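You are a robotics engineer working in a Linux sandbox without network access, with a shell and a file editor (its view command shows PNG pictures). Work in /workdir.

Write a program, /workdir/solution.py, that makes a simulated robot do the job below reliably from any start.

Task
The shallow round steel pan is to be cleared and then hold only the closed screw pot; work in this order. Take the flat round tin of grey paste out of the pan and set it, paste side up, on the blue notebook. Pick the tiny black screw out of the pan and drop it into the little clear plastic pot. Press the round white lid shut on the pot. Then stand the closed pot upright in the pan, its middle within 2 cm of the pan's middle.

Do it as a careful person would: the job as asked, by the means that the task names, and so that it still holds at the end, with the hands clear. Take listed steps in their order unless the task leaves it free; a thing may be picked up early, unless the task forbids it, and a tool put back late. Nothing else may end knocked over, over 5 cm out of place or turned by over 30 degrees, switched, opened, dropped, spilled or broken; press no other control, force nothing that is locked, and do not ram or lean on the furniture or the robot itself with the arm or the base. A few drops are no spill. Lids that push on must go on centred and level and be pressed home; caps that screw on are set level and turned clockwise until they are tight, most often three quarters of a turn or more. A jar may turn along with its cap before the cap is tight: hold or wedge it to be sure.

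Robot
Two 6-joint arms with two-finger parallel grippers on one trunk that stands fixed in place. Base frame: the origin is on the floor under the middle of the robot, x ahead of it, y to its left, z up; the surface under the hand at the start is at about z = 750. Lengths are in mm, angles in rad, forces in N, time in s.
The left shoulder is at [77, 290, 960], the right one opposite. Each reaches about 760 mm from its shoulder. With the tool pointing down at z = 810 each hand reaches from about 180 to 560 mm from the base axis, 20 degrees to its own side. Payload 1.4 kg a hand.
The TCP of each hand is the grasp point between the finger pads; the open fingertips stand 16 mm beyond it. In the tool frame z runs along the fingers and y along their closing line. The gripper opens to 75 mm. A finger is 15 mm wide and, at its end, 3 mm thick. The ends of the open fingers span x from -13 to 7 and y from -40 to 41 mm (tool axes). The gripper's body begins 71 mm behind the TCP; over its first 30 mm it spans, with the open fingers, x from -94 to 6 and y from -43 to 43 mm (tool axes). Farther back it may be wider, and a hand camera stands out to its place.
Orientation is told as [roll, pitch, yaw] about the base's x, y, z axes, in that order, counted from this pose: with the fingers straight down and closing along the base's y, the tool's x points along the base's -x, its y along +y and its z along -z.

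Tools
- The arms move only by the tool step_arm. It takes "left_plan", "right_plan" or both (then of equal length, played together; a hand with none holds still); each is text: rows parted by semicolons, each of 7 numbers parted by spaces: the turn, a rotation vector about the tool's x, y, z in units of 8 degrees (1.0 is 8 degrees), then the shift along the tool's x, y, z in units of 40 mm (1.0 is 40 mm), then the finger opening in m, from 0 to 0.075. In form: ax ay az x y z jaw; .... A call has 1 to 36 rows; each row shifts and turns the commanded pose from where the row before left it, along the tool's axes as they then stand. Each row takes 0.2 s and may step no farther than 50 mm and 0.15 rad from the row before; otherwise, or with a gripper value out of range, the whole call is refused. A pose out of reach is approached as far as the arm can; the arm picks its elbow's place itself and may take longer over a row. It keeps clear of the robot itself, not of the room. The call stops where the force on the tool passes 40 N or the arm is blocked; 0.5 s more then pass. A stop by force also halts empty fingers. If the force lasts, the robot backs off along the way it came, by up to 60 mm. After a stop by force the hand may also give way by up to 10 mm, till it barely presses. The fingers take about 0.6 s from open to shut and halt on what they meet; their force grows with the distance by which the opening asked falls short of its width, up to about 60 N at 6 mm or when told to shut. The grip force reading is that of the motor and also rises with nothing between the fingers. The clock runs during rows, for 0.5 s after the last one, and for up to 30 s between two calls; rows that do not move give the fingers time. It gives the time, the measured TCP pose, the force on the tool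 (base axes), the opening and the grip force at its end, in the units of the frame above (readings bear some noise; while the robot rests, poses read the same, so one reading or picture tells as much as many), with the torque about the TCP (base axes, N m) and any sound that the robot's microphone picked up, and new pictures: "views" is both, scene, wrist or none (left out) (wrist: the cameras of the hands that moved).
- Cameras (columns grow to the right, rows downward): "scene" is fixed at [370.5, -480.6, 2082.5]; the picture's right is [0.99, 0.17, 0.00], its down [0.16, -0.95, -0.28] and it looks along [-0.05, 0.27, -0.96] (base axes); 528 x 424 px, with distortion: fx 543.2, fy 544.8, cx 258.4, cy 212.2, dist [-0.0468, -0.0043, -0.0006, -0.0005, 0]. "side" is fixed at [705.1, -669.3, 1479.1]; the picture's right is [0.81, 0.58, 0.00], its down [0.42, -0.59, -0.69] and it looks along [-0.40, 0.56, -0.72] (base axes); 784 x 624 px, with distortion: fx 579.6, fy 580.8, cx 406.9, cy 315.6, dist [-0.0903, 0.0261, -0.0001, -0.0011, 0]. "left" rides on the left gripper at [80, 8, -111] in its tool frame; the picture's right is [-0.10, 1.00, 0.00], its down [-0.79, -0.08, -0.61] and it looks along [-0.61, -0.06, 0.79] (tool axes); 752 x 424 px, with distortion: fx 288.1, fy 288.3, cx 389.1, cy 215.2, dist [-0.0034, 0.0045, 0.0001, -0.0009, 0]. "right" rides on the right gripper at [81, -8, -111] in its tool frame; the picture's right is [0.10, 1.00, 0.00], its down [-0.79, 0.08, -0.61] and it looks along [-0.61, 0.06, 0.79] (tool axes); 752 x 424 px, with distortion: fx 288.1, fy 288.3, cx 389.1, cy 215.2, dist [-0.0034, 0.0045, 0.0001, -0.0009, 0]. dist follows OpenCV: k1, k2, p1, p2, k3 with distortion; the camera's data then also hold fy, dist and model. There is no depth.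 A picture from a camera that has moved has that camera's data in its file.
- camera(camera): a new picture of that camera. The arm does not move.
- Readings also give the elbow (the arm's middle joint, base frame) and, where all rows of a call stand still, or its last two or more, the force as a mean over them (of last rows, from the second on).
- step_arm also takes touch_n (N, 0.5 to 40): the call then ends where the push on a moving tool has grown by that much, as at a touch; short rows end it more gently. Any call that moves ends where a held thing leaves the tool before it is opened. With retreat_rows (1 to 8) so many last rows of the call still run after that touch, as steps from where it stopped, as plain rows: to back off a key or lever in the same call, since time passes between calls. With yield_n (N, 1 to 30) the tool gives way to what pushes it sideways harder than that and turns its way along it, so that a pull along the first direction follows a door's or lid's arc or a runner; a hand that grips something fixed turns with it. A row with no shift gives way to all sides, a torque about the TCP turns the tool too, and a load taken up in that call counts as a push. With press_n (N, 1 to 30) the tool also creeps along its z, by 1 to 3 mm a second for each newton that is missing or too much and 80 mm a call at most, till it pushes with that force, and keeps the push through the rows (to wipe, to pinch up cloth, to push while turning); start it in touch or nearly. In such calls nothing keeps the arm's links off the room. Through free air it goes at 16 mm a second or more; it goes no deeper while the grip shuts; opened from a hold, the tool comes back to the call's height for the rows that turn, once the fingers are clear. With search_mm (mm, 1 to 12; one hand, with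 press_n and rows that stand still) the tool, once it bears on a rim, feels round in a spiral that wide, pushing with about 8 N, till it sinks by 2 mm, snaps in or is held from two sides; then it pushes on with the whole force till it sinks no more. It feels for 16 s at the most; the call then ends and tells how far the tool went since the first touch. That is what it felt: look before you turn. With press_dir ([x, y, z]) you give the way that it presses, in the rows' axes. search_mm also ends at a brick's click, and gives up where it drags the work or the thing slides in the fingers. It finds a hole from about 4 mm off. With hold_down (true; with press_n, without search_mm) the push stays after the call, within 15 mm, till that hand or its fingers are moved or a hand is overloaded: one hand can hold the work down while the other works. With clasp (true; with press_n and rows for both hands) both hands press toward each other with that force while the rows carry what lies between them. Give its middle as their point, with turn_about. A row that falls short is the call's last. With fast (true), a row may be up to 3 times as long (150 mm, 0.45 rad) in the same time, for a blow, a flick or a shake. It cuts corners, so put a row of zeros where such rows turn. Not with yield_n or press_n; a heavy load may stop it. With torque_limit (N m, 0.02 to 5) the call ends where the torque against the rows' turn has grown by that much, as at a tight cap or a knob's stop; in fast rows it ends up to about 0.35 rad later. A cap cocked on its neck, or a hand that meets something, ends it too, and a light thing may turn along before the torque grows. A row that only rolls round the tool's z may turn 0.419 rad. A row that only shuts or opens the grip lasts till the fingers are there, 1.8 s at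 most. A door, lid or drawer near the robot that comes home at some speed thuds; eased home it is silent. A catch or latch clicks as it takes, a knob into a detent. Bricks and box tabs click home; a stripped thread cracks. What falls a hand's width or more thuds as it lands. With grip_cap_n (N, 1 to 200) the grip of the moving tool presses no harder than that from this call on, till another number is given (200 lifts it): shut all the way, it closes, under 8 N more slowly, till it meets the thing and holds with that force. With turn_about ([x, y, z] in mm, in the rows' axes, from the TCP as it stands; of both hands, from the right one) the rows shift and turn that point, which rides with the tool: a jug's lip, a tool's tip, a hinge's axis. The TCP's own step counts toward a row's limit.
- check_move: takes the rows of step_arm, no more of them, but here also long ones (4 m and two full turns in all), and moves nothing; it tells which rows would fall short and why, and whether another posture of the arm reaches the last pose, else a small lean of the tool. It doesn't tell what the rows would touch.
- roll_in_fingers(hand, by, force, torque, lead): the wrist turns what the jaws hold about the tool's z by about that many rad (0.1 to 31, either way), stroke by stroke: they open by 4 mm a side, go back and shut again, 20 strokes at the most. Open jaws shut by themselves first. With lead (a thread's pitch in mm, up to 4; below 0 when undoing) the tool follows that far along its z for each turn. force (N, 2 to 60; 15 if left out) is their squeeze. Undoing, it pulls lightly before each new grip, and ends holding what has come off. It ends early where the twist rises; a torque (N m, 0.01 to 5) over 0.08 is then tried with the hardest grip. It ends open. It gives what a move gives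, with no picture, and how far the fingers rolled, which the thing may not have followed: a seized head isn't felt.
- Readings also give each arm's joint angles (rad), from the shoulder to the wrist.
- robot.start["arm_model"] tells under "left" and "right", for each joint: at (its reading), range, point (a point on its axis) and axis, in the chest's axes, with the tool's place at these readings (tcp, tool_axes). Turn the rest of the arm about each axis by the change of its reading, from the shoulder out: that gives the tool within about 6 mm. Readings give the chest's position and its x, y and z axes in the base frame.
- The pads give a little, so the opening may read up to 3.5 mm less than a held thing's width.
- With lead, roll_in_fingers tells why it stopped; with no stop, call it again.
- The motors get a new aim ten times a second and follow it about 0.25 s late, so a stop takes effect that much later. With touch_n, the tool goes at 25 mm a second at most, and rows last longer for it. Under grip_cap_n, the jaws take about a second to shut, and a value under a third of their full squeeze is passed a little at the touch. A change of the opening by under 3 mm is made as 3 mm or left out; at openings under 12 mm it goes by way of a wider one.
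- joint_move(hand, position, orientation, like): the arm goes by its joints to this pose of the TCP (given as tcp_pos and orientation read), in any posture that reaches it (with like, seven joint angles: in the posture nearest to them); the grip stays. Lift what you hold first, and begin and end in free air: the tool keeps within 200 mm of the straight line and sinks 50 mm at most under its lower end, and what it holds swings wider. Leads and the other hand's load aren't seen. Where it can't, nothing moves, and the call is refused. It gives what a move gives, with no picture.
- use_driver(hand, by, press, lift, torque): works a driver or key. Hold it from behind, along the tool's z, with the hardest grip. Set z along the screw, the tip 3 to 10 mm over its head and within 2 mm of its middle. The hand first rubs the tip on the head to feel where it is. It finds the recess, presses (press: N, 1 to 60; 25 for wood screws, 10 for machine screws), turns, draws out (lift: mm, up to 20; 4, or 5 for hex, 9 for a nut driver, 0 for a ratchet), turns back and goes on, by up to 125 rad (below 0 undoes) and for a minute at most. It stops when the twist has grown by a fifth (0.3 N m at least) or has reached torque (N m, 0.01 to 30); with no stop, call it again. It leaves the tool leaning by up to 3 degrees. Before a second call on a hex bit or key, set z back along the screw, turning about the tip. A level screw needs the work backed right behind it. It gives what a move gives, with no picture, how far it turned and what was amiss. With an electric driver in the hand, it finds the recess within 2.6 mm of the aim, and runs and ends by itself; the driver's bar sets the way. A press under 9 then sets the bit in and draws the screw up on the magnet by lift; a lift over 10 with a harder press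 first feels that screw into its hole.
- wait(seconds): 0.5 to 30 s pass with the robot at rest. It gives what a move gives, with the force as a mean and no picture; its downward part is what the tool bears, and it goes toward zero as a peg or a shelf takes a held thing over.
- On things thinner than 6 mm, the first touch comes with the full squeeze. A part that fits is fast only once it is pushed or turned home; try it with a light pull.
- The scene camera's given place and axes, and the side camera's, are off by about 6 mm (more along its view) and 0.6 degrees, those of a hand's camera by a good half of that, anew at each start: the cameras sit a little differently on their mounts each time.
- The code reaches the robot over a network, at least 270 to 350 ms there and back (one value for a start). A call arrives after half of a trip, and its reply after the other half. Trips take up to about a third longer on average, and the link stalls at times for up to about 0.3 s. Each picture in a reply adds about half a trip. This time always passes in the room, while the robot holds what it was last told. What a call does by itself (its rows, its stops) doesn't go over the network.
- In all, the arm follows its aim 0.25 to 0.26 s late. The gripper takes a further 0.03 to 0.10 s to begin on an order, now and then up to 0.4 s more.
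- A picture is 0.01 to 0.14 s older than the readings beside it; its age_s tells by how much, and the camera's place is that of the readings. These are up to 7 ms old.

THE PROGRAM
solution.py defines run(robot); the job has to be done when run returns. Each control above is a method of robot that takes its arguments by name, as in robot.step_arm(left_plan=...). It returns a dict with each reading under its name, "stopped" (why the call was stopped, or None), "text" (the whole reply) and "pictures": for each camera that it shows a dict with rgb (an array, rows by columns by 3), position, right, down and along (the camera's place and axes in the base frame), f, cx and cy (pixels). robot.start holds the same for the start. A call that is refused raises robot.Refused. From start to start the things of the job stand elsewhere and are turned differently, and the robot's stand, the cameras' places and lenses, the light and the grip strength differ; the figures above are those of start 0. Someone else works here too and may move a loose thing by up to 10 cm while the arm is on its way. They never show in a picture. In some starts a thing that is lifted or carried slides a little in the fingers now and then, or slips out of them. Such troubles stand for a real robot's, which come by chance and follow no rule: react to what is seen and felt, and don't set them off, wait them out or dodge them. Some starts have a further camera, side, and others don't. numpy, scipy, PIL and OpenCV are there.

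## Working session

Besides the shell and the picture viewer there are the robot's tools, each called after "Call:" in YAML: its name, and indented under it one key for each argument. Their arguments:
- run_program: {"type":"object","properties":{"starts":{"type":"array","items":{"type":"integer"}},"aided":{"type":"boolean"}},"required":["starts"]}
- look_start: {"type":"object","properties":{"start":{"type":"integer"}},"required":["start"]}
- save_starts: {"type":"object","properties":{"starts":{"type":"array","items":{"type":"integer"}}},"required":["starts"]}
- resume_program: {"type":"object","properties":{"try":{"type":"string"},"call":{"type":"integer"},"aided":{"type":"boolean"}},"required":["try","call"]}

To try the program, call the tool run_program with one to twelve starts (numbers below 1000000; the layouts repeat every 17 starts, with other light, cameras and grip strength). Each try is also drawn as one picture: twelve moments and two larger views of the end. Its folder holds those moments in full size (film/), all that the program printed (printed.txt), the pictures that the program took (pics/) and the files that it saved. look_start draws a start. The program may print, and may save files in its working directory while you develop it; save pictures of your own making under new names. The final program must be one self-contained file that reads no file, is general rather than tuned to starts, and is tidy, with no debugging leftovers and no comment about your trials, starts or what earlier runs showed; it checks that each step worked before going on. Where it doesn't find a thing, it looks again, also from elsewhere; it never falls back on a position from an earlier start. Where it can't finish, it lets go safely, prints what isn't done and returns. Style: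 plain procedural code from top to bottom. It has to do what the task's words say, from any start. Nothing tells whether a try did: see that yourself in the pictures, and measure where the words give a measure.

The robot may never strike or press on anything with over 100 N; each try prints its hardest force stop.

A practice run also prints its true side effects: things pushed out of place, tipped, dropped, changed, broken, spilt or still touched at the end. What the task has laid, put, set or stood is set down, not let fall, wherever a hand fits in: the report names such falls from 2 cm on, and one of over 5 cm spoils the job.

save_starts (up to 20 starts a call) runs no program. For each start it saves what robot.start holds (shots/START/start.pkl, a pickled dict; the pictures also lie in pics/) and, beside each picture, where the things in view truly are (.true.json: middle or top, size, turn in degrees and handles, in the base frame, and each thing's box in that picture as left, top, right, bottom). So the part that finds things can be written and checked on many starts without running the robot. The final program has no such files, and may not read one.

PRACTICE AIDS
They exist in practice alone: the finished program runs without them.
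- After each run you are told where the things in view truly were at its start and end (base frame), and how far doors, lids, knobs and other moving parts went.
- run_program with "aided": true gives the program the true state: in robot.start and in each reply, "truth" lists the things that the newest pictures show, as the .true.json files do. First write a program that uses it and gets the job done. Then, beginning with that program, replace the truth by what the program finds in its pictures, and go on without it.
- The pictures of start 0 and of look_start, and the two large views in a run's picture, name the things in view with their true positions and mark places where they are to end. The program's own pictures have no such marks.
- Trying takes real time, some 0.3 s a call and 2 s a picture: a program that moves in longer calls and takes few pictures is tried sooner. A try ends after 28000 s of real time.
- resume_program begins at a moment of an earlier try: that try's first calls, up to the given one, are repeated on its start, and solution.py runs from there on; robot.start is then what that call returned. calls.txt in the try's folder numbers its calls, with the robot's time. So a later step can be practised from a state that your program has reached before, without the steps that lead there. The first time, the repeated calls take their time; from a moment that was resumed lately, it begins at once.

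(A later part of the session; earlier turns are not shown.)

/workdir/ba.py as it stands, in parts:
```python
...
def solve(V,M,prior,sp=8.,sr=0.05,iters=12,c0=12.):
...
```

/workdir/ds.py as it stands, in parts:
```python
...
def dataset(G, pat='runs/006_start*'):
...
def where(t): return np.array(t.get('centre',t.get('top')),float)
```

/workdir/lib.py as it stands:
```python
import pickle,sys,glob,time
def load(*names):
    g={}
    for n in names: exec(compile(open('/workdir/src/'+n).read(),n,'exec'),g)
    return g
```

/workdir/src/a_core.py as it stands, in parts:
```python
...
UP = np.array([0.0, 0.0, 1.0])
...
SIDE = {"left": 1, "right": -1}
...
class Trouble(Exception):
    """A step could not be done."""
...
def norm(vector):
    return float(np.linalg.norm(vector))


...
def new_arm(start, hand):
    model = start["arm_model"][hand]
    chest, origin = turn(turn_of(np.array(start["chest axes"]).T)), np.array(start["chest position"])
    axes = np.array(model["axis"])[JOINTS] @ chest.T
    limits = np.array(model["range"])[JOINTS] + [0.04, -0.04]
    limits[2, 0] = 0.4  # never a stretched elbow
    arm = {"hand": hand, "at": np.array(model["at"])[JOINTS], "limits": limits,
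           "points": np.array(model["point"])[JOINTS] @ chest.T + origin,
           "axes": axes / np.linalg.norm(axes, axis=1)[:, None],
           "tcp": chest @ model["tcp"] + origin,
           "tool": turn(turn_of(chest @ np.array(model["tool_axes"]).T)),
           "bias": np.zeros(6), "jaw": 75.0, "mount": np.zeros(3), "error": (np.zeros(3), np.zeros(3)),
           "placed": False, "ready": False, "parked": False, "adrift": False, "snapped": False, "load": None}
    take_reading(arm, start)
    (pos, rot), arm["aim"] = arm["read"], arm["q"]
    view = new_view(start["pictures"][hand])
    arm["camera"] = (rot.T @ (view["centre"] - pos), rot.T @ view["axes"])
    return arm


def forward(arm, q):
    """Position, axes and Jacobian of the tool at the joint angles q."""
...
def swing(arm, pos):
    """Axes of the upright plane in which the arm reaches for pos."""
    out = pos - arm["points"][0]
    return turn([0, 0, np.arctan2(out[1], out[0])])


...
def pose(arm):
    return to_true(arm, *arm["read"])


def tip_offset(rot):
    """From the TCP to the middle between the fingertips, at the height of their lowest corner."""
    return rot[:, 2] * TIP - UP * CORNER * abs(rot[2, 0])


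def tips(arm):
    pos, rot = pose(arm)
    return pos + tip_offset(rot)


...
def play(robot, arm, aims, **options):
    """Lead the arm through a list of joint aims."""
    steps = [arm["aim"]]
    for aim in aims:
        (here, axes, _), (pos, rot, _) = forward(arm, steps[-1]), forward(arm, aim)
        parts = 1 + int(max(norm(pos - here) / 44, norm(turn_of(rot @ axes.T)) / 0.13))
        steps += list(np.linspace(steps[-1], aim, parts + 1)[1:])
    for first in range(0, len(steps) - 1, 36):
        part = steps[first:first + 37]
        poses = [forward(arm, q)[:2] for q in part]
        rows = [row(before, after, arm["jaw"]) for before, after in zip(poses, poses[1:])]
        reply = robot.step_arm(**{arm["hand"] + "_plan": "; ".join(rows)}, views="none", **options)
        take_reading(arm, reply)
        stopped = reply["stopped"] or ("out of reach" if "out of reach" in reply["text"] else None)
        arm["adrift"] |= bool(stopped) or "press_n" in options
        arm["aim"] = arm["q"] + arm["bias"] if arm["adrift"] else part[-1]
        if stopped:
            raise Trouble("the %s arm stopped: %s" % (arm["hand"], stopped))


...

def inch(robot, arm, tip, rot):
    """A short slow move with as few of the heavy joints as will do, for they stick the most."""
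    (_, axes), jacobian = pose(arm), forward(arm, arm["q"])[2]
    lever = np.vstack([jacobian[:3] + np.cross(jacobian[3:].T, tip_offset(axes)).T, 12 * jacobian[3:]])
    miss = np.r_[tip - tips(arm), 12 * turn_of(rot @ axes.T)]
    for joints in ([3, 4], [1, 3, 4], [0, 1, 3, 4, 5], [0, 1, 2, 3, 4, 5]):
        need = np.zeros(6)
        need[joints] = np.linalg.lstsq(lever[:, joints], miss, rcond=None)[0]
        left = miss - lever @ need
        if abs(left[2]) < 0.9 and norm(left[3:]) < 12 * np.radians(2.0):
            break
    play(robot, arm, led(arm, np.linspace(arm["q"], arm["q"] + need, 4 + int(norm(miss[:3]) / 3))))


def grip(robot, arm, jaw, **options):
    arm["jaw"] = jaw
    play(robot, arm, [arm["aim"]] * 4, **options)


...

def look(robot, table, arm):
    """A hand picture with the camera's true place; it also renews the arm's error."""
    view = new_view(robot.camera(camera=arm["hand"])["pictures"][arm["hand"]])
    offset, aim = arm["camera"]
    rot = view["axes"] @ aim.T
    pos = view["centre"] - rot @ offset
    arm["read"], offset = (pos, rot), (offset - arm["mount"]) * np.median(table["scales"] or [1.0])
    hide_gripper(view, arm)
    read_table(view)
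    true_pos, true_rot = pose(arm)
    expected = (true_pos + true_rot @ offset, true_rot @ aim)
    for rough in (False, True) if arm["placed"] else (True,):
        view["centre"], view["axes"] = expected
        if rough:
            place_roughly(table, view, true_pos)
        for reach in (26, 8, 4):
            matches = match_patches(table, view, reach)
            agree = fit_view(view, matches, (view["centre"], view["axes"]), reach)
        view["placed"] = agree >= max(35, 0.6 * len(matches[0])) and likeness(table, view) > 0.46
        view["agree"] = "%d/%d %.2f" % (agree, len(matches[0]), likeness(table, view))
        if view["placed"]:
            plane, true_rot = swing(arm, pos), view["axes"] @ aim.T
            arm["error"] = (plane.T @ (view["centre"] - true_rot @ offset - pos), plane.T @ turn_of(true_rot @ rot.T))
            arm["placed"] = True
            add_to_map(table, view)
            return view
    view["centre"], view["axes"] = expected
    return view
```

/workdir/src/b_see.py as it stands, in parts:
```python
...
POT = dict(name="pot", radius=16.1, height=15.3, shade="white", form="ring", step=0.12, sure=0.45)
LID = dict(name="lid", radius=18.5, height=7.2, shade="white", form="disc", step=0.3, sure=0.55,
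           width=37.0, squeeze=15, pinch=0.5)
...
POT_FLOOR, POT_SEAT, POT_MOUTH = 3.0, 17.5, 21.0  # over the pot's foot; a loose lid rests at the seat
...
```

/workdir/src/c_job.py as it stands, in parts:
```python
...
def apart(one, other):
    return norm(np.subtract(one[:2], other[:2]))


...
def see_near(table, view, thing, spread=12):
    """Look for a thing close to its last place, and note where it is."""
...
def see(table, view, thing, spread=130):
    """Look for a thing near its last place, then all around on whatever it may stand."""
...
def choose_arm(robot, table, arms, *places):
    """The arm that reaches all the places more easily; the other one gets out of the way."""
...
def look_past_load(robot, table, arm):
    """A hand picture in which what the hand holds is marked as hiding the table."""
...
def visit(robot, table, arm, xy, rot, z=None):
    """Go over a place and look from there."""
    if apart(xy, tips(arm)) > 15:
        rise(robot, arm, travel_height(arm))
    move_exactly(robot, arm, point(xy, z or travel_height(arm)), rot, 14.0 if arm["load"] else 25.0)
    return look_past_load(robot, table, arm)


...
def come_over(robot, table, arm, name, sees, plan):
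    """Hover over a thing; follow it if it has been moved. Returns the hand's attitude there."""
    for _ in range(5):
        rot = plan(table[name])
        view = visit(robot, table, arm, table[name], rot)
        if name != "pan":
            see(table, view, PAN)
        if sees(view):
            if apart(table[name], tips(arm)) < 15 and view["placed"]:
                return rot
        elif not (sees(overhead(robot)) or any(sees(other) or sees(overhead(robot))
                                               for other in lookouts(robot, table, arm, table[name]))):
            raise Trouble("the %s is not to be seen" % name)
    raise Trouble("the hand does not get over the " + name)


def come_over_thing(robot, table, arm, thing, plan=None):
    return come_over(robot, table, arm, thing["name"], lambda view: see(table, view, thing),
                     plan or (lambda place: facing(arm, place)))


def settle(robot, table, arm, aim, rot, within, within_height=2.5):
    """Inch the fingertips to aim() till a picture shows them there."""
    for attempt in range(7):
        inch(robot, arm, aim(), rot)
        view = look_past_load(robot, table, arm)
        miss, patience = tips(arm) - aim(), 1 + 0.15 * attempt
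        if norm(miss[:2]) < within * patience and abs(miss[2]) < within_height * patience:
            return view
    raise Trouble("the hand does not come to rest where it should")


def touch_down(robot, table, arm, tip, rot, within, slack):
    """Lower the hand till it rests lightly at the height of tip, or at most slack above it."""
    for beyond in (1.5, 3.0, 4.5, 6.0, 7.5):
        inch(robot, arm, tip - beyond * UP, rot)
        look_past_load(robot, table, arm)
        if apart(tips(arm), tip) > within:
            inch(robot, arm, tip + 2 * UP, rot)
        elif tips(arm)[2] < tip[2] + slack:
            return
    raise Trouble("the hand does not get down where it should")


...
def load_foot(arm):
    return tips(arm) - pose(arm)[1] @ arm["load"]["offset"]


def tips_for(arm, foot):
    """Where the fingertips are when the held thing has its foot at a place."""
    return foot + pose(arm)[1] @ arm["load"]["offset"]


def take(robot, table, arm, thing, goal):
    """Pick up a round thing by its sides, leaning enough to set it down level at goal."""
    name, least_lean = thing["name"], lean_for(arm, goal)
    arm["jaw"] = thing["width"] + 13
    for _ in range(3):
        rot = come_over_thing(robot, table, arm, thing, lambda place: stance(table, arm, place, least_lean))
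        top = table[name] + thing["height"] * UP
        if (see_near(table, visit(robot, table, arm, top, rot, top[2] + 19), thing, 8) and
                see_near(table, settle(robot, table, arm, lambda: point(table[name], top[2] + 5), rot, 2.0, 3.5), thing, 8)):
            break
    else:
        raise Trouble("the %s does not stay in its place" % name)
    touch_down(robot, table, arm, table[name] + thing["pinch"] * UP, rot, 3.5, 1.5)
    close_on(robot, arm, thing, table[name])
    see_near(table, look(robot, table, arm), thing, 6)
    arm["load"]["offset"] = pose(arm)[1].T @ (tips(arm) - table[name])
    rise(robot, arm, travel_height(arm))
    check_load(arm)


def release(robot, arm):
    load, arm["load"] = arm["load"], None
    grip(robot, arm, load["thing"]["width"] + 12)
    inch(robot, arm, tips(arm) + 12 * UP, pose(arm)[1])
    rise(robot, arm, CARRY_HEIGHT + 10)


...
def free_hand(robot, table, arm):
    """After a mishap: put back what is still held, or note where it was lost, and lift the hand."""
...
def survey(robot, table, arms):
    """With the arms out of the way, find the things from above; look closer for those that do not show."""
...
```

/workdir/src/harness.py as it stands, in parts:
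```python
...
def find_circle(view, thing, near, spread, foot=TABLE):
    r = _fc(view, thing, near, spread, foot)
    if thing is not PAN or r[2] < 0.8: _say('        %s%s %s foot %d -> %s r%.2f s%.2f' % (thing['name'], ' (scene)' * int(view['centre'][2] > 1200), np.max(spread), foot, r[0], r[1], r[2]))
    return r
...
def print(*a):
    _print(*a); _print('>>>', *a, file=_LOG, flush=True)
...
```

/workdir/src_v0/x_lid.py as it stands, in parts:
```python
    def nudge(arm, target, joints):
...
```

```bash
cd /workdir && cat > an23.py <<'EOF'
import sys,numpy as np,cv2
from lib import load
from ds import dataset
np.set_printoptions(precision=1,suppress=True,linewidth=200)
G=load('a_core.py','b_see.py')
import pickle
for D in dataset(G,sys.argv[1]):
    raw=pickle.load(open('runs/'+D['name']+'/log.pkl','rb'))[2]
    print(D['name'])
    for w,v in zip(D['views'],raw):
        ld=v['load']
        if not ld or ld['thing']['name']!='lid': continue
        pos,rot=w['pose']; tip=pos+G['tip_offset'](rot); foot=tip-rot@ld['offset']
        m,r,s=G['find_circle'](w,G['LID'],foot[:2],8,foot[2])
        t=w['truth']['screw pot lid']; tp=w['truth']['screw pot']
        pm,pr,ps=G['find_circle'](w,G['POT'],v['places']['pot'][:2],6)
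        print('%3d gap %.1f off %s seen-believed %s r %.2f s %.2f | believed-true %s tilt %d | pot believed-true %s seen %s r %.2f s %.2f'%(w['call']+1,w['gap'],ld['offset'],m-foot[:2],r,s,foot+[0,0,3.9]-t['centre'],t['tilt'],v['places']['pot'][:2]-tp['centre'][:2],pm-v['places']['pot'][:2],pr,ps))
EOF
python3 an23.py 'runs/013*'
```

```text
013_start101
 17 gap 36.3 off [0. 0. 0.] seen-believed [0.7 0.3] r 18.35 s 0.59 | believed-true [-14.9 -14.2   0.2] tilt 0 | pot believed-true [-15.7 -13.6] seen [-0.4 -0.1] r 16.07 s 0.25
 20 gap 36.3 off [ 0.8 -0.1 -0.3] seen-believed [-1.6 -0. ] r 19.93 s 0.66 | believed-true [-15.7 -13.7  -0.1] tilt 0 | pot believed-true [-15.7 -13.6] seen [-0.1  0.2] r 16.16 s -0.06
 23 gap 36.3 off [ 0.8 -0.1 -0.3] seen-believed [-1.7  0.1] r 19.98 s 0.69 | believed-true [-15.9 -12.8  -0.9] tilt 0 | pot believed-true [-15.7 -13.6] seen [-0.1  0.2] r 16.09 s 0.44
 25 gap 35.5 off [ 0.8 -0.1 -0.3] seen-believed [-5.4  0.4] r 19.36 s 0.78 | believed-true [-14.6 -13.2   3.2] tilt 1 | pot believed-true [-15.9 -13.4] seen [ 0.1 -0. ] r 16.17 s 0.33
 27 gap 35.5 off [ 0.8 -0.1 -0.3] seen-believed [-5.5  0.4] r 19.37 s 0.75 | believed-true [-15.1 -13.2   3.3] tilt 0 | pot believed-true [-15.9 -13.4] seen [ 0. -0.] r 16.13 s 0.26
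 29 gap 35.5 off [ 0.8 -0.1 -0.3] seen-believed [-5.3  0.5] r 19.05 s 0.80 | believed-true [-14.6 -13.2   4.1] tilt 1 | pot believed-true [-15.9 -13.4] seen [ 4.  -0.9] r 17.35 s 0.11
 31 gap 35.5 off [ 0.8 -0.1 -0.3] seen-believed [-5.3  0.5] r 19.14 s 0.80 | believed-true [-14.5 -13.2   4.2] tilt 0 | pot believed-true [-15.9 -13.4] seen [ 5.8 -0.5] r 18.26 s 0.12
 33 gap 35.5 off [ 0.8 -0.1 -0.3] seen-believed [-5.3  0.5] r 19.05 s 0.80 | believed-true [-14.9 -13.1   3.9] tilt 1 | pot believed-true [-15.9 -13.4] seen [ 4.4 -0.6] r 18.48 s 0.12
 35 gap 35.5 off [ 0.8 -0.1 -0.3] seen-believed [-5.4  0.5] r 19.15 s 0.79 | believed-true [-14.8 -13.5   3.9] tilt 0 | pot believed-true [-15.9 -13.4] seen [ 5.6 -0.6] r 18.34 s 0.11
 38 gap 35.5 off [ 0.8 -0.1 -0.3] seen-believed [-5.4  0.6] r 19.37 s 0.80 | believed-true [-14.4 -12.8   4.1] tilt 1 | pot believed-true [-20.9 -13.4] seen [-5.  5.] r 15.70 s -0.08
 39 gap 35.5 off [ 0.8 -0.1 -0.3] seen-believed [-5.5  0.6] r 19.39 s 0.80 | believed-true [-14.4 -12.8   3.2] tilt 1 | pot believed-true [-20.9 -13.4] seen [-4.1  6.1] r 15.11 s -0.07
013_start102
 17 gap 36.0 off [0. 0. 0.] seen-believed [1.7 1. ] r 19.03 s 0.57 | believed-true [ 5.1 -8.9 -1.5] tilt 0 | pot believed-true [ 3.3 -9.8] seen [-0.3  0.2] r 15.28 s 0.73
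 20 gap 36.0 off [ 0.1 -0.8  1.4] seen-believed [-1.9 -0.2] r 19.97 s 0.66 | believed-true [ 4.  -9.3 -0.8] tilt 0 | pot believed-true [ 3.3 -9.8] seen [0.2 0.1] r 15.97 s 0.35
 22 gap 36.0 off [ 0.1 -0.8  1.4] seen-believed [-2.  -0.4] r 19.88 s 0.65 | believed-true [ 2.5 -8.5  0.1] tilt 1 | pot believed-true [ 3.8 -9.8] seen [-0.3  0.2] r 15.97 s 0.37
 24 gap 36.0 off [ 0.1 -0.8  1.4] seen-believed [-0.4  2.9] r 19.26 s 0.63 | believed-true [ 2.6 -8.6  1.1] tilt 1 | pot believed-true [ 3.8 -9.8] seen [-0.1  0.2] r 16.10 s 0.32
 26 gap 36.0 off [ 0.1 -0.8  1.4] seen-believed [-2.4  0.5] r 16.59 s 0.62 | believed-true [ 3.6 -8.9 -0. ] tilt 18 | pot believed-true [ 2.8 -9.8] seen [ 0.3 -0.1] r 15.96 s 0.44
 29 gap 36.0 off [ 0.1 -0.8  1.4] seen-believed [-2.3  0.6] r 16.23 s 0.62 | believed-true [ 3.5 -9.  -0.5] tilt 19 | pot believed-true [ 6.8 -9.8] seen [-3.2  0.4] r 15.95 s 0.72
 30 gap 36.0 off [ 0.1 -0.8  1.4] seen-believed [-2.3  0.4] r 16.34 s 0.62 | believed-true [ 3.5 -8.1 -0.3] tilt 19 | pot believed-true [ 6.8 -9.8] seen [-3.2  0.4] r 15.97 s 0.72
013_start103
 17 gap 35.8 off [0. 0. 0.] seen-believed [-1.5  1.7] r 19.95 s 0.61 | believed-true [-4.   1.2 -0.7] tilt 0 | pot believed-true [-4.4  0.9] seen [-0.3  0.3] r 15.90 s 0.95
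 20 gap 35.8 off [-1.1  0.1  0.7] seen-believed [-1.6  1.3] r 19.55 s 0.53 | believed-true [-5.2  0.9 -0. ] tilt 0 | pot believed-true [-4.4  0.9] seen [-0.3  0.3] r 16.09 s 0.42
 22 gap 35.8 off [-1.1  0.1  0.7] seen-believed [-7.9  6.1] r 15.44 s 0.52 | believed-true [-5.1  1.9  0.1] tilt 0 | pot believed-true [-4.7  1.3] seen [ 0.2 -0. ] r 16.23 s 0.13
 24 gap 35.8 off [-1.1  0.1  0.7] seen-believed [-1.8  2.1] r 19.01 s 0.51 | believed-true [-5.2  1.   0.4] tilt 1 | pot believed-true [-4.7  1.3] seen [ 7.3 -5. ] r 16.49 s -0.02
 26 gap 35.8 off [-1.1  0.1  0.7] seen-believed [-1.7  1.3] r 19.47 s 0.49 | believed-true [-4.4  1.4 -0.5] tilt 1 | pot believed-true [-2.7 -0.7] seen [ 2.2 -1.1] r 18.07 s 0.09
 28 gap 35.8 off [-1.1  0.1  0.7] seen-believed [-1.5  1. ] r 19.66 s 0.53 | believed-true [-5.1  1.9 -0.2] tilt 1 | pot believed-true [-2.7  0.3] seen [-4.9  6.6] r 16.81 s -0.09
 29 gap 35.8 off [-1.1  0.1  0.7] seen-believed [-1.6  1.2] r 19.62 s 0.52 | believed-true [-5.1  1.9 -0.2] tilt 1 | pot believed-true [-2.7  0.3] seen [-6.9  2. ] r 17.07 s -0.09
013_start20
 17 gap 36.0 off [0. 0. 0.] seen-believed [0.  2.9] r 19.51 s 0.58 | believed-true [16.6  3.6  0.9] tilt 0 | pot believed-true [17.8  3.6] seen [1.4 0.2] r 16.17 s 0.74
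 20 gap 35.6 off [-0.6 -1.8 -0.9] seen-believed [-5.3 -0.8] r 19.29 s 0.78 | believed-true [19.8  5.3  4.4] tilt 0 | pot believed-true [17.8  3.6] seen [ 0.4 -0.2] r 16.46 s 0.66
 22 gap 35.6 off [-0.6 -1.8 -0.9] seen-believed [-5.4 -0.6] r 19.37 s 0.78 | believed-true [19.6  5.   4.4] tilt 0 | pot believed-true [18.1  3.5] seen [-0.2  0. ] r 16.27 s 0.29
 24 gap 35.6 off [-0.6 -1.8 -0.9] seen-believed [-3.7 -0.2] r 17.99 s 0.75 | believed-true [19.2  5.3  4.5] tilt 1 | pot believed-true [17.7  3.5] seen [ 0.1 -0.2] r 16.42 s 0.11
 26 gap 35.6 off [-0.6 -1.8 -0.9] seen-believed [-4.8  2.6] r 19.80 s 0.76 | believed-true [19.7  5.7  3.9] tilt 1 | pot believed-true [17.7  3.5] seen [ 8.2 -5.9] r 18.82 s 0.02
 28 gap 35.6 off [-0.6 -1.8 -0.9] seen-believed [-4.8  2.6] r 19.82 s 0.76 | believed-true [19.8  5.7  3.9] tilt 1 | pot believed-true [17.7  3.5] seen [ 7.6 -5.7] r 18.26 s 0.00
 30 gap 35.6 off [-0.6 -1.8 -0.9] seen-believed [-5.2  2.3] r 20.00 s 0.76 | believed-true [19.7  5.7  3.9] tilt 1 | pot believed-true [17.7  3.5] seen [ 7.9 -5.9] r 18.56 s 0.00
 32 gap 35.6 off [-0.6 -1.8 -0.9] seen-believed [-5.2  2.3] r 20.02 s 0.76 | believed-true [19.6  4.8  3.9] tilt 1 | pot believed-true [17.7  3.5] seen [ 7.8 -5.7] r 18.57 s 0.01
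 34 gap 35.6 off [-0.6 -1.8 -0.9] seen-believed [-5.5  2.4] r 19.76 s 0.76 | believed-true [19.6  4.8  3.9] tilt 1 | pot believed-true [17.7  3.5] seen [ 1.3 -0.2] r 16.73 s -0.05
 36 gap 35.6 off [-0.6 -1.8 -0.9] seen-believed [-5.2  2.4] r 19.99 s 0.76 | believed-true [19.6  4.8  3.9] tilt 1 | pot believed-true [17.7  3.5] seen [ 7.5 -5.8] r 18.29 s 0.02
 38 gap 35.6 off [-0.6 -1.8 -0.9] seen-believed [-3.8 -0.1] r 18.72 s 0.77 | believed-true [19.   4.8  3.9] tilt 3 | pot believed-true [18.7  3.5] seen [ 0.3 -0.2] r 16.69 s 0.09
 42 gap 35.6 off [-0.6 -1.8 -0.9] seen-believed [-5.1 -0.6] r 19.25 s 0.78 | believed-true [19.3  5.5  4.1] tilt 1 | pot believed-true [18.7  3.5] seen [-0.6  0.3] r 16.28 s -0.03
 43 gap 35.6 off [-0.6 -1.8 -0.9] seen-believed [-5.2 -0.6] r 19.24 s 0.78 | believed-true [19.3  5.5  4.2] tilt 1 | pot believed-true [18.7  3.5] seen [-0.6  0.3] r 16.25 s -0.04
```

View /workdir/v/a.png

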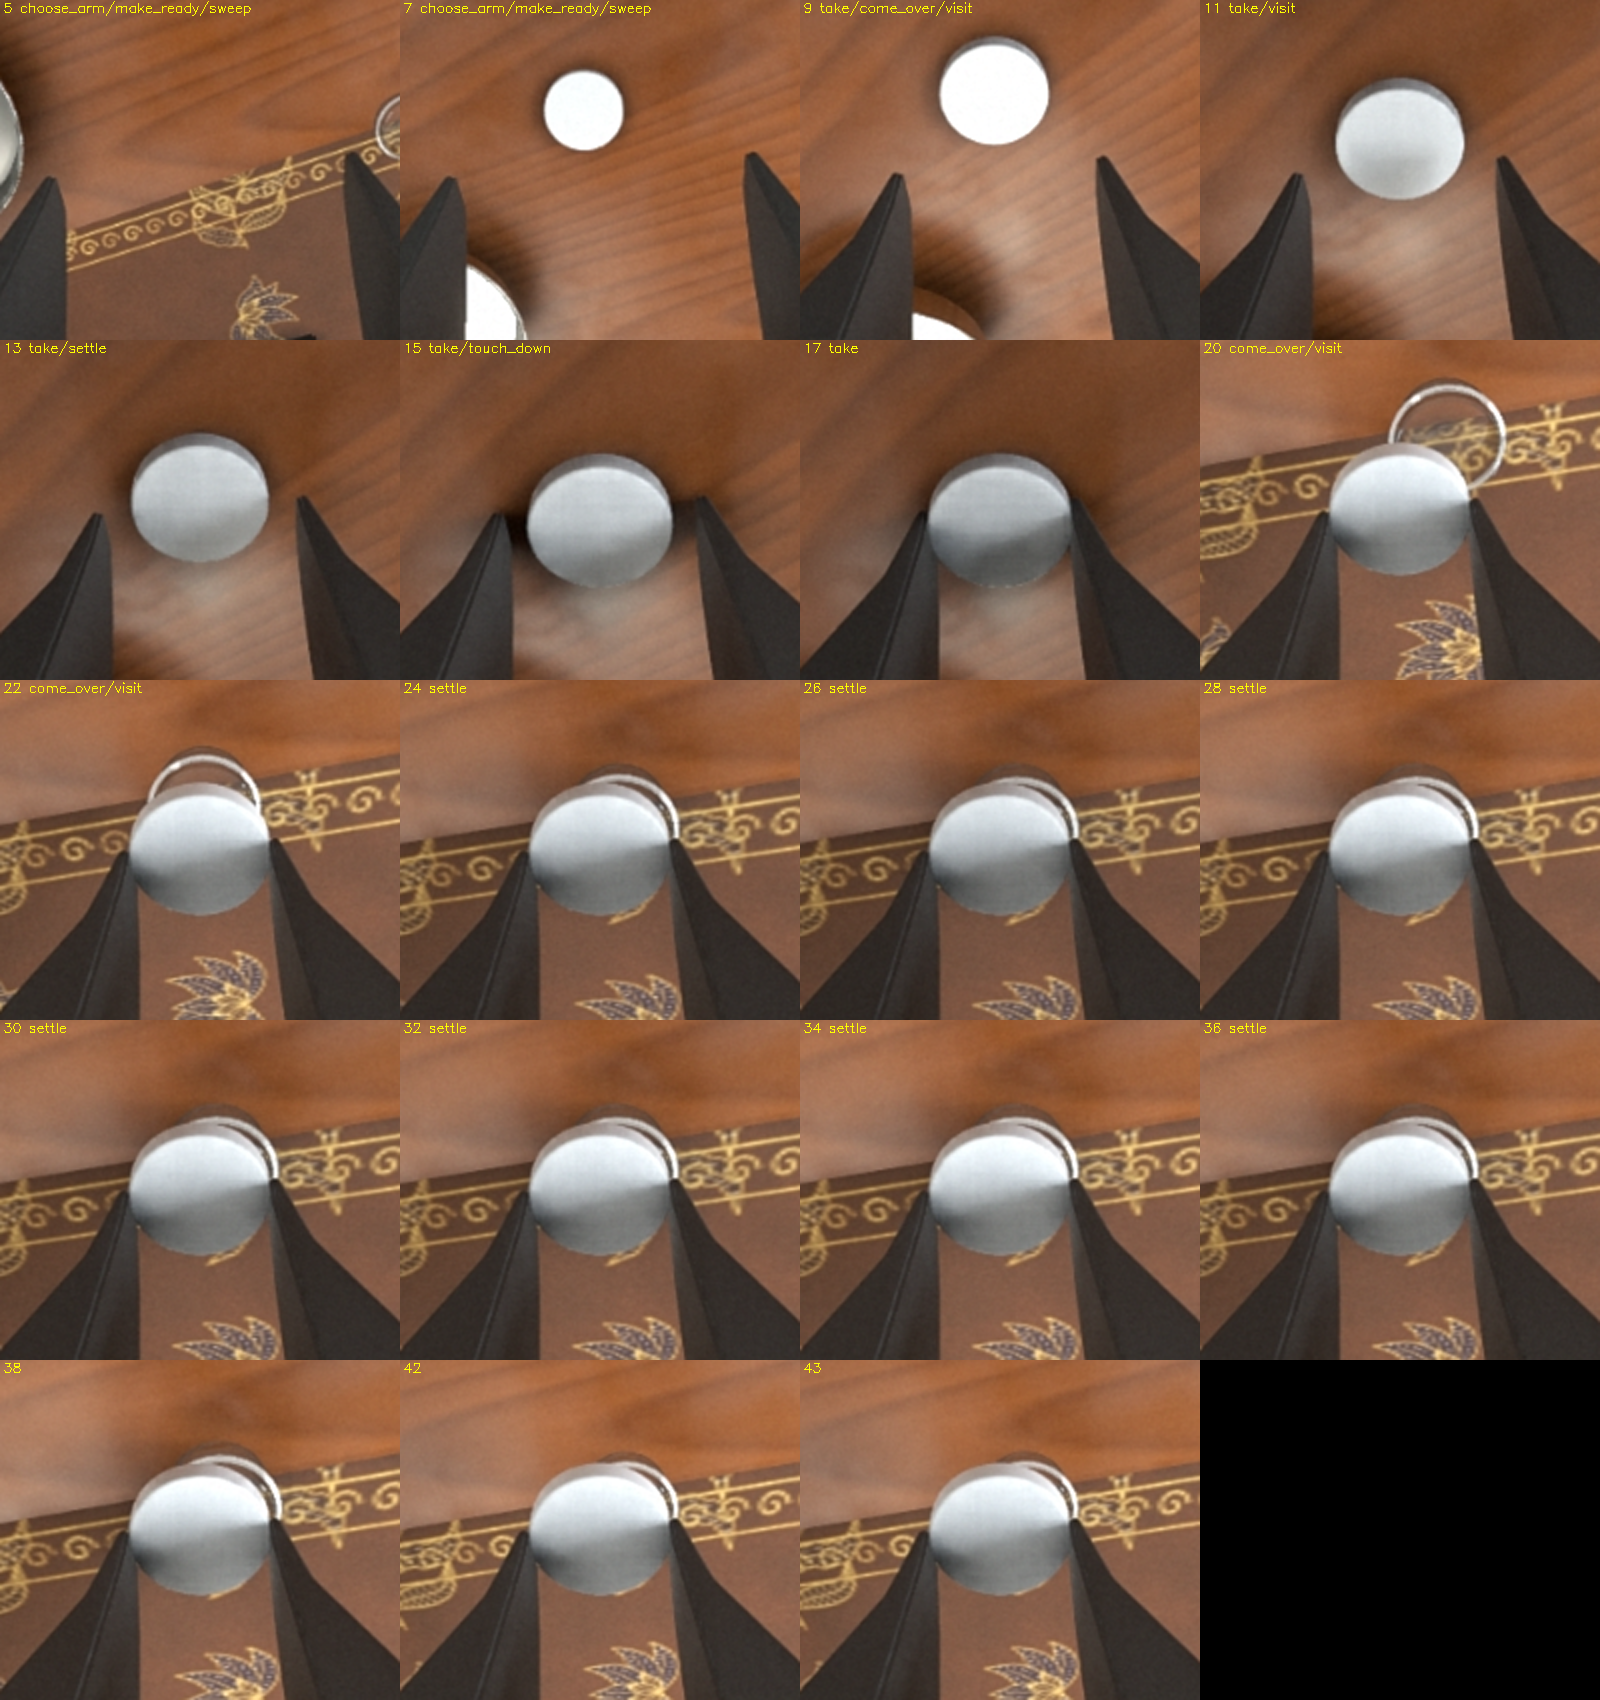

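```bash
cd /workdir && python3 - <<'EOF'
s=open('src/a_core.py').read()
s=s.replace('''def grip(robot, arm, jaw, **options):''','''def nudge(robot, arm, shift):
    """Shift the fingertips sideways by the wrist alone, rather too little than too much."""
    need = np.zeros(6)
    need[3:5] = np.linalg.solve(tip_jacobian(arm)[:2, 3:5], shift[:2])
    need[np.abs(need) < 0.0012] = 0
    turning_back = need * arm["sense"] < 0
    play(robot, arm, np.linspace(arm["aim"], arm["aim"] + 0.8 * need + 0.004 * np.sign(need) * turning_back, 5)[1:])


def grip(robot, arm, jaw, **options):''')
old=s[s.index('def inch'):s.index('    miss = np.r_[tip - tips(arm)')]
s=s.replace(old,'''def tip_jacobian(arm):
    jacobian = forward(arm, arm["q"])[2]
    return np.vstack([jacobian[:3] + np.cross(jacobian[3:].T, tip_offset(pose(arm)[1])).T, jacobian[3:]])


def inch(robot, arm, tip, rot):
    """A short slow move with as few of the heavy joints as will do, for they stick the most."""
    axes, lever = pose(arm)[1], tip_jacobian(arm) * np.repeat([1, 12], 3)[:, None]
''')
s=s.replace('''        steps += list(np.linspace(steps[-1], aim, parts + 1)[1:])
''','''        arm["sense"] = np.where(np.abs(aim - steps[-1]) > 1e-4, np.sign(aim - steps[-1]), arm["sense"])
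        steps += list(np.linspace(steps[-1], aim, parts + 1)[1:])
''')
s=s.replace('''"bias": np.zeros(6), "jaw"''','''"bias": np.zeros(6), "sense": np.zeros(6), "jaw"''')
open('src/a_core.py','w').write(s)

s=open('src/c_job.py').read()
old=s[s.index('def settle'):s.index('def touch_down')]
s=s.replace(old,'''def settle(robot, table, arm, aim, rot, within, within_height=2.5):
    """Inch the fingertips to aim() till a picture shows them there."""
    inch(robot, arm, aim(), rot)
    for attempt in range(10):
        view = look_past_load(robot, table, arm)
        miss, patience = aim() - tips(arm), 1 + 0.1 * attempt
        if abs(miss[2]) > within_height * patience or norm(miss[:2]) > 8:
            inch(robot, arm, aim(), rot)
        elif norm(miss[:2]) > within * patience:
            nudge(robot, arm, miss)
        else:
            return view
    raise Trouble("the hand does not come to rest where it should")


''')
s=s.replace('''    see_near(table, look(robot, table, arm), thing, 6)
    arm["load"]["offset"] = pose(arm)[1].T @ (tips(arm) - table[name])
''','''    look(robot, table, arm)
    arm["load"]["offset"] = pose(arm)[1].T @ (tips(arm) - table[name]) * [1, 0, 1]
''')
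s=s.replace('''        rot = plan(table[name])
        view = visit(robot, table, arm, table[name], rot)
''','''        rot, beyond = plan(table[name]), swing(arm, table[name])[:, 0] * 15 * bool(arm["load"])
        view = visit(robot, table, arm, table[name] + beyond, rot)
''').replace('''if apart(table[name], tips(arm)) < 15 and view["placed"]''','''if apart(table[name] + beyond, tips(arm)) < 18 and view["placed"]''')
open('src/c_job.py','w').write(s)
EOF
cat > src/x_drop.py <<'EOF'


def run(robot):
    arms, table = [new_arm(robot.start, hand) for hand in SIDE], {"scales": []}
    survey(robot, table, arms)
    arm = choose_arm(robot, table, arms, table["lid"], table["pot"])
    rng = np.random.default_rng(int(abs(robot.start["left_tcp_pos"][2]) * 10))
    for trial in range(5):
      try:
        take(robot, table, arm, LID, table["pot"])
        rot = come_over_thing(robot, table, arm, POT)
        a = rng.uniform(0, 6.28)
        off = np.array([np.cos(a), np.sin(a), 0]) * [0, 1.0, 1.5, 2.0, 0][trial]
        pot = table["pot"] + off
        settle(robot, table, arm, lambda: tips_for(arm, pot + (POT_MOUTH + 12) * UP), rot, 4.0, 4.5)
        settle(robot, table, arm, lambda: tips_for(arm, pot + (POT_MOUTH + 6) * UP), rot, 0.5, 1.5)
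        believed, true = load_foot(arm) - table["pot"], np.subtract(TRUTH["lid"][0], TRUTH["pot"][0])
        table["lid"] = table["pot"] + POT_SEAT * UP
        release(robot, arm)
        view = visit(robot, table, arm, table["lid"], rot)
        m, r, s = find_circle(view, LID, table["lid"][:2], 10, table["lid"][2])
        after = np.subtract(TRUTH["lid"][0], TRUTH["pot"][0])
        print("trial", trial, "believed", believed, "true", true, "after", after, TRUTH["lid"][1], "seen", m - table["pot"][:2], "r %.2f" % r)
        if after[2] > 12:
            table["lid"] = table["pot"] + POT_MOUTH * UP
        see(table, view, LID)
      except Trouble as e:
        print(e)
        free_hand(robot, table, arm)
EOF
./mk.sh a_core.py b_see.py c_job.py x_drop.py harness.py
```

```text
(no output)
```

Call:
run_program:
  starts: [20,102,104]
  aided: true

```text
start 20: the program ran to its end; ended at 371 s after 163 calls; force stops 0; side effects: none; picture: runs/014_start20/film.png
truly, at the start (base frame, mm): thermal paste tin middle [400.0, 3.0, 766.0], turned 90.0 degrees; notebook middle [337.0, -263.0, 756.0], turned -104.0 degrees; screw pot middle [485.0, 252.0, 761.0], turned 25.0 degrees; parts dish top [400.0, 20.0, 760.0], turned 90.0 degrees; screw pot lid middle [320.0, 140.0, 754.0], turned 90.0 degrees; steel parts dish middle [400.0, 20.0, 766.0], turned 90.0 degrees; laptop charging plug middle [635.0, 239.0, 755.0], turned -180.0 degrees; paste spreader middle [560.0, -83.0, 754.0], turned 94.0 degrees; charger lead middle [621.0, 448.0, 753.0]
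truly, at the end (base frame, mm): thermal paste tin middle [400.0, 3.0, 766.0], turned 90.0 degrees; notebook middle [337.0, -263.0, 756.0], turned -104.0 degrees; screw pot middle [490.0, 251.0, 761.0], turned -3.0 degrees; parts dish top [400.0, 20.0, 760.0], turned 90.0 degrees; screw pot lid middle [499.0, 250.0, 773.0], turned 90.0 degrees; laptop charging plug middle [635.0, 239.0, 755.0], turned -180.0 degrees; charger lead middle [621.0, 448.0, 753.0]; steel parts dish middle [400.0, 20.0, 766.0], turned 90.0 degrees; 8 GB memory module middle [780.0, 350.0, 752.0], turned 102.0 degrees; test button middle [590.0, 562.0, 785.0], slid to -0.0 (shut 0.0, open 2.0); erase button middle [614.0, 562.0, 785.0], slid to -0.0 (shut 0.0, open 2.0); paste spreader middle [560.0, -83.0, 754.0], turned 94.0 degrees; laptop bottom cover middle [728.0, -4.0, 756.0], turned 90.0 degrees; DVD drive middle [718.0, -15.0, 764.0], turned 94.0 degrees; solid state drive middle [845.0, 280.0, 754.0], turned 82.0 degrees; cleaning cloth middle [565.0, -342.0, 751.0], its own corners [[645.0, -381.0, 751.0], [643.0, -381.0, 752.0], [485.0, -377.0, 752.0], [486.0, -378.0, 751.0]], 54% lying open
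truly, parts that move: test button slides from 0 (shut) to 2 (open) mm: -0 at the start, -0 to -0 on the way, -0 at the end; erase button slides from 0 (shut) to 2 (open) mm: -0 at the start, -0 to -0 on the way, -0 at the end
trial 0 believed [ 0.6  0.2 25.9] true [ 0.  0. 19.] after [ 0.  0. 11.] 3 seen [-0.9 -0.3] r 18.85
trial 1 believed [ 0.7  0.9 28.2] true [ 1.  1. 21.] after [ 0.  0. 11.] 0 seen [10.5  3.3] r 18.64
trial 2 believed [-1.  -0.8 26.9] true [-1. -1. 20.] after [ 0. -1. 11.] 0 seen [-0.3 -0. ] r 18.70
trial 3 believed [-0.1 -2.3 25.6] true [ 1. -3. 19.] after [ 1. -3. 13.] 7 seen [ 0.8 -2.2] r 19.14
trial 4 believed [-0.4  0.3 25.3] true [ 8. -1. 21.] after [ 9. -1. 12.] 17 seen [ 7.3 -0.6] r 18.37
cpu 40

start 102: the program ran to its end; ended at 373 s after 148 calls; force stops 0; side effects: none; picture: runs/014_start102/film.png
truly, at the start (base frame, mm): thermal paste tin middle [450.0, -47.0, 766.0], turned 90.0 degrees; notebook middle [377.0, -351.0, 756.0], turned -63.0 degrees; screw pot middle [487.0, 154.0, 761.0], turned 17.0 degrees; parts dish top [450.0, -30.0, 760.0], turned 90.0 degrees; screw pot lid middle [370.0, 90.0, 754.0], turned 90.0 degrees; steel parts dish middle [450.0, -30.0, 766.0], turned 90.0 degrees; paste spreader middle [610.0, -133.0, 754.0], turned 94.0 degrees
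truly, at the end (base frame, mm): thermal paste tin middle [450.0, -47.0, 766.0], turned 90.0 degrees; notebook middle [377.0, -351.0, 756.0], turned -63.0 degrees; cover screw middle [450.0, -12.0, 762.0], turned 90.0 degrees; screw pot middle [482.0, 155.0, 761.0], turned 15.0 degrees; parts dish top [450.0, -30.0, 760.0], turned 90.0 degrees; screw pot lid middle [501.0, 154.0, 766.0], turned 113.0 degrees; steel parts dish middle [450.0, -30.0, 766.0], turned 90.0 degrees; laptop charging plug middle [685.0, 189.0, 755.0], turned -180.0 degrees; charger lead middle [671.0, 398.0, 753.0]; paste spreader middle [610.0, -133.0, 754.0], turned 94.0 degrees; laptop bottom cover middle [778.0, -54.0, 756.0], turned 90.0 degrees; DVD drive middle [768.0, -65.0, 764.0], turned 94.0 degrees; 8 GB memory module middle [830.0, 300.0, 752.0], turned 102.0 degrees; test button middle [640.0, 512.0, 785.0], slid to -0.0 (shut 0.0, open 2.0); erase button middle [664.0, 512.0, 785.0], slid to -0.0 (shut 0.0, open 2.0); cleaning cloth middle [615.0, -392.0, 751.0], its own corners [[695.0, -431.0, 751.0], [693.0, -431.0, 752.0], [535.0, -427.0, 752.0], [536.0, -428.0, 751.0]], 54% lying open
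truly, parts that move: test button slides from 0 (shut) to 2 (open) mm: -0 at the start, -0 to -0 on the way, -0 at the end; erase button slides from 0 (shut) to 2 (open) mm: -0 at the start, -0 to -0 on the way, -0 at the end
trial 0 believed [ 0.1  0.2 27.6] true [ 1.  0. 20.] after [ 0.  0. 10.] 0 seen [-0.4  0.2] r 18.13
trial 1 believed [ 0.5  1.  26.9] true [ 2.  0. 20.] after [ 3.  0. 12.] 8 seen [2.4 0.2] r 18.68
trial 2 believed [-1.7 -0.2 27.8] true [-1. -1. 23.] after [ 0.  0. 10.] 0 seen [-2.5 -1.1] r 18.20
trial 3 believed [ 1.7  1.3 26.1] true [ 5.  0. 19.] after [19. -1.  5.] 47 seen [-3.9  1.8] r 16.04
the hand does not get over the lid
cpu 39

start 104: the program ran to its end; ended at 300 s after 119 calls; force stops 0; side effects: screw pot tipped; picture: runs/014_start104/film.png
truly, at the start (base frame, mm): thermal paste tin middle [400.0, 3.0, 766.0], turned 90.0 degrees; notebook middle [303.0, -222.0, 756.0], turned 74.0 degrees; screw pot middle [352.0, 205.0, 761.0], turned 57.0 degrees; parts dish top [400.0, 20.0, 760.0], turned 90.0 degrees; screw pot lid middle [320.0, 140.0, 754.0], turned 90.0 degrees; steel parts dish middle [400.0, 20.0, 766.0], turned 90.0 degrees; paste spreader middle [560.0, -82.0, 754.0], turned 94.0 degrees; cleaning cloth middle [565.0, -342.0, 751.0], its own corners [[645.0, -381.0, 751.0], [644.0, -381.0, 752.0], [485.0, -377.0, 752.0], [486.0, -378.0, 751.0]], 54% lying open; laptop charging plug middle [635.0, 239.0, 755.0], turned -180.0 degrees
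truly, at the end (base frame, mm): thermal paste tin middle [400.0, 3.0, 766.0], turned 90.0 degrees; notebook middle [303.0, -222.0, 756.0], turned 74.0 degrees; cover screw middle [400.0, 38.0, 762.0], turned 90.0 degrees; screw pot middle [368.0, 203.0, 766.0], turned 132.0 degrees; parts dish top [400.0, 20.0, 760.0], turned 90.0 degrees; screw pot lid middle [375.0, 212.0, 769.0], turned 143.0 degrees; steel parts dish middle [400.0, 20.0, 766.0], turned 90.0 degrees; laptop charging plug middle [635.0, 239.0, 755.0], turned -180.0 degrees; charger lead middle [620.0, 449.0, 753.0]; paste spreader middle [560.0, -82.0, 754.0], turned 94.0 degrees; cleaning cloth middle [565.0, -342.0, 751.0], its own corners [[645.0, -381.0, 751.0], [644.0, -381.0, 752.0], [485.0, -377.0, 752.0], [486.0, -378.0, 751.0]], 54% lying open; laptop bottom cover middle [729.0, -4.0, 756.0], turned 90.0 degrees; test button middle [590.0, 562.0, 785.0], slid to -0.0 (shut 0.0, open 2.0); DVD drive middle [718.0, -15.0, 764.0], turned 94.0 degrees; erase button middle [614.0, 562.0, 785.0], slid to -0.0 (shut 0.0, open 2.0); 8 GB memory module middle [780.0, 350.0, 752.0], turned 102.0 degrees
truly, parts that move: test button slides from 0 (shut) to 2 (open) mm: -0 at the start, -0 to -0 on the way, -0 at the end; erase button slides from 0 (shut) to 2 (open) mm: -0 at the start, -0 to -0 on the way, -0 at the end
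trial 0 believed [ 0.3 -0.2 27.5] true [-1.  1. 22.] after [ 0.  0. 10.] 0 seen [ 1.  -0.4] r 18.58
trial 1 believed [ 1.1 -0.9 27.6] true [ 1. -1. 20.] after [ 1.  1. 10.] 0 seen [-1.6  1.2] r 18.60
trial 2 believed [-1.2 -0.8 26.9] true [-1. -1. 19.] after [7. 9. 3.] 81 seen [8.5 1.5] r 17.56
the hand does not get over the lid
the hand does not get over the lid
cpu 35
```

```bash
cd /workdir && f(){ grep -v '^        ' runs/014_start$1/trace.txt | sed -e 's/  */ /g' -e 's/[0-9]*\/[0-9]* 0\.[0-9]* //' | cut -c1-150; }; f 104 | sed -n 8,48p; echo; f 20 | sed -n 18,36p
```

```text
 20 l come_over/visit tips [366.5 210.3 793.5] lean 2 gap 36.1 | lid[369, 201, 795]/0
 22 l settle tips [350.3 213.7 781.9] lean 1 gap 36.1 | lid[351, 205, 786]/0
 24 l settle tips [350.4 213.9 778.7] lean 1 gap 36.1 | lid[351, 205, 783]/0
 26 l settle tips [348.2 214.6 776.9] lean 1 gap 36.1 | lid[349, 206, 781]/1
 28 l settle tips [348.9 214.3 776.5] lean 1 gap 36.1 | lid[350, 206, 781]/1
 30 l settle tips [350. 214. 778.8] lean 1 gap 36.1 | lid[351, 206, 783]/0
 35 l visit tips [351.1 214.3 820.8] lean 2 gap 49.1 | pot[353, 205, 761]/0 lid[353, 205, 771]/0
>>> trial 0 believed [ 0.3 -0.2 27.5] true [-1. 1. 22.] after [ 0. 0. 10.] 0 seen [ 1. -0.4] r 18.58
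 37 l take/come_over/visit tips [352.8 213.6 819.2] lean 3 gap 49.1 |
 39 l take/visit tips [351.7 215. 793.7] lean 3 gap 49.1 |
 41 l take/settle tips [352.9 213.3 779.4] lean 2 gap 49.1 |
 43 l take/touch_down tips [352.5 213.2 765.5] lean 1 gap 49.1 |
 45 l take tips [353. 213.1 765.4] lean 2 gap 36.3 |
 48 l come_over/visit tips [366.5 210.9 790.9] lean 1 gap 36.3 | pot[354, 205, 761]/0 lid[366, 202, 796]/0
 50 l settle tips [355.1 213.3 781.3] lean 1 gap 36.3 | lid[355, 205, 787]/0
 52 l settle tips [355.5 212. 775.8] lean 1 gap 36.3 | lid[356, 204, 781]/0
 54 l settle tips [355.3 212. 775.5] lean 1 gap 36.3 | lid[355, 204, 781]/0
 59 l visit tips [354.3 212.1 821.1] lean 2 gap 49.3 | pot[352, 205, 761]/0 lid[353, 206, 771]/0
>>> trial 1 believed [ 1.1 -0.9 27.6] true [ 1. -1. 20.] after [ 1. 1. 10.] 0 seen [-1.6 1.2] r 18.60
 61 l take/come_over/visit tips [351.3 214.1 819.7] lean 3 gap 49.3 |
 63 l take/visit tips [353.2 215. 793.9] lean 3 gap 49.3 |
 65 l take/settle tips [352.4 214.9 779.2] lean 2 gap 49.3 |
 67 l take/touch_down tips [352.9 214.5 767.3] lean 2 gap 49.3 |
 69 l take tips [352.6 214.5 766.3] lean 2 gap 36.1 | pot[353, 206, 761]/0
 72 l come_over/visit tips [367.1 208.7 791.1] lean 1 gap 36.1 | lid[367, 200, 796]/0
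 74 l settle tips [351.1 213.6 781.8] lean 2 gap 36.1 | lid[351, 205, 786]/0
 76 l settle tips [352.5 213.2 775.7] lean 2 gap 36.1 | lid[353, 205, 780]/0
 78 l settle tips [352. 213.4 775.8] lean 2 gap 36.1 | lid[352, 205, 780]/0
 83 l visit tips [352.7 215. 821. ] lean 2 gap 49.1 | pot[368, 203, 766]/75 lid[375, 212, 769]/81
>>> trial 2 believed [-1.2 -0.8 26.9] true [-1. -1. 19.] after [7. 9. 3.] 81 seen [8.5 1.5] r 17.56
 85 l take/come_over/visit tips [352.1 214.5 819.9] lean 3 gap 49.1 |
 88 l take/come_over/lookouts/visit tips [353.4 215.2 820.5] lean 3 gap 49.1 |
 91 l take/come_over/lookouts/visit tips [380.4 206.9 819.4] lean 3 gap 49.1 |
 94 l take/come_over/visit tips [374.5 222.2 820. ] lean 3 gap 49.1 |
 97 l take/come_over/visit tips [375.1 220. 819.7] lean 3 gap 49.1 |
100 l take/come_over/visit tips [376.9 221.7 820.4] lean 3 gap 49.1 |
103 l take/come_over/visit tips [376.9 220.6 821.2] lean 3 gap 49.1 |
>>> the hand does not get over the lid
106 l take/come_over/visit tips [377.2 220.9 820.2] lean 3 gap 49.1 |
109 l take/come_over/visit tips [376.4 220.6 819.9] lean 3 gap 49.1 |
112 l take/come_over/visit tips [374.8 220. 821.7] lean 3 gap 49.1 |

 42 l take/come_over/visit tips [503.6 256.8 820.1] lean 3 gap 49.2 |
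 44 l take/visit tips [501.4 254.2 794.4] lean 3 gap 49.2 |
 46 l take/settle tips [501.7 255.9 780. ] lean 2 gap 49.2 |
 48 l take/touch_down tips [503.1 255.5 766.8] lean 2 gap 49.2 |
 50 l take tips [502.7 255.5 765.8] lean 2 gap 36.3 |
 53 l come_over/visit tips [517.5 253.9 790.2] lean 2 gap 36.3 | pot[484, 252, 761]/2 lid[499, 250, 796]/2
 55 l settle tips [502.6 255.8 780.9] lean 2 gap 36.3 | lid[484, 252, 787]/2
 57 l settle tips [503.9 256.6 776.5] lean 2 gap 36.3 | lid[485, 253, 782]/3
 62 l visit tips [502. 257.6 820.6] lean 2 gap 49.5 | pot[495, 256, 761]/0 lid[495, 256, 772]/0
>>> trial 1 believed [ 0.7 0.9 28.2] true [ 1. 1. 21.] after [ 0. 0. 11.] 0 seen [10.5 3.3] r 18.64
 64 l take/come_over/visit tips [511.1 259.2 818.4] lean 3 gap 49.5 |
 66 l take/visit tips [514.3 258.8 793.9] lean 3 gap 49.5 |
 68 l take/settle tips [515.9 259.2 782.9] lean 3 gap 49.5 |
 70 l take/settle tips [511.9 259.2 781.1] lean 2 gap 49.5 |
 72 l take/touch_down tips [517.4 258.7 769.9] lean 3 gap 49.5 |
 75 l take/touch_down tips [516. 258.6 767.3] lean 2 gap 49.5 |
 77 l take tips [515.6 258.5 765.1] lean 2 gap 36.3 | pot[495, 255, 761]/0 lid[495, 255, 772]/0
 80 l come_over/visit tips [516.7 256.3 789.3] lean 2 gap 36.3 | lid[496, 253, 796]/1
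 82 l settle tips [517.2 256.6 784.1] lean 2 gap 36.3 | lid[497, 253, 791]/1
```

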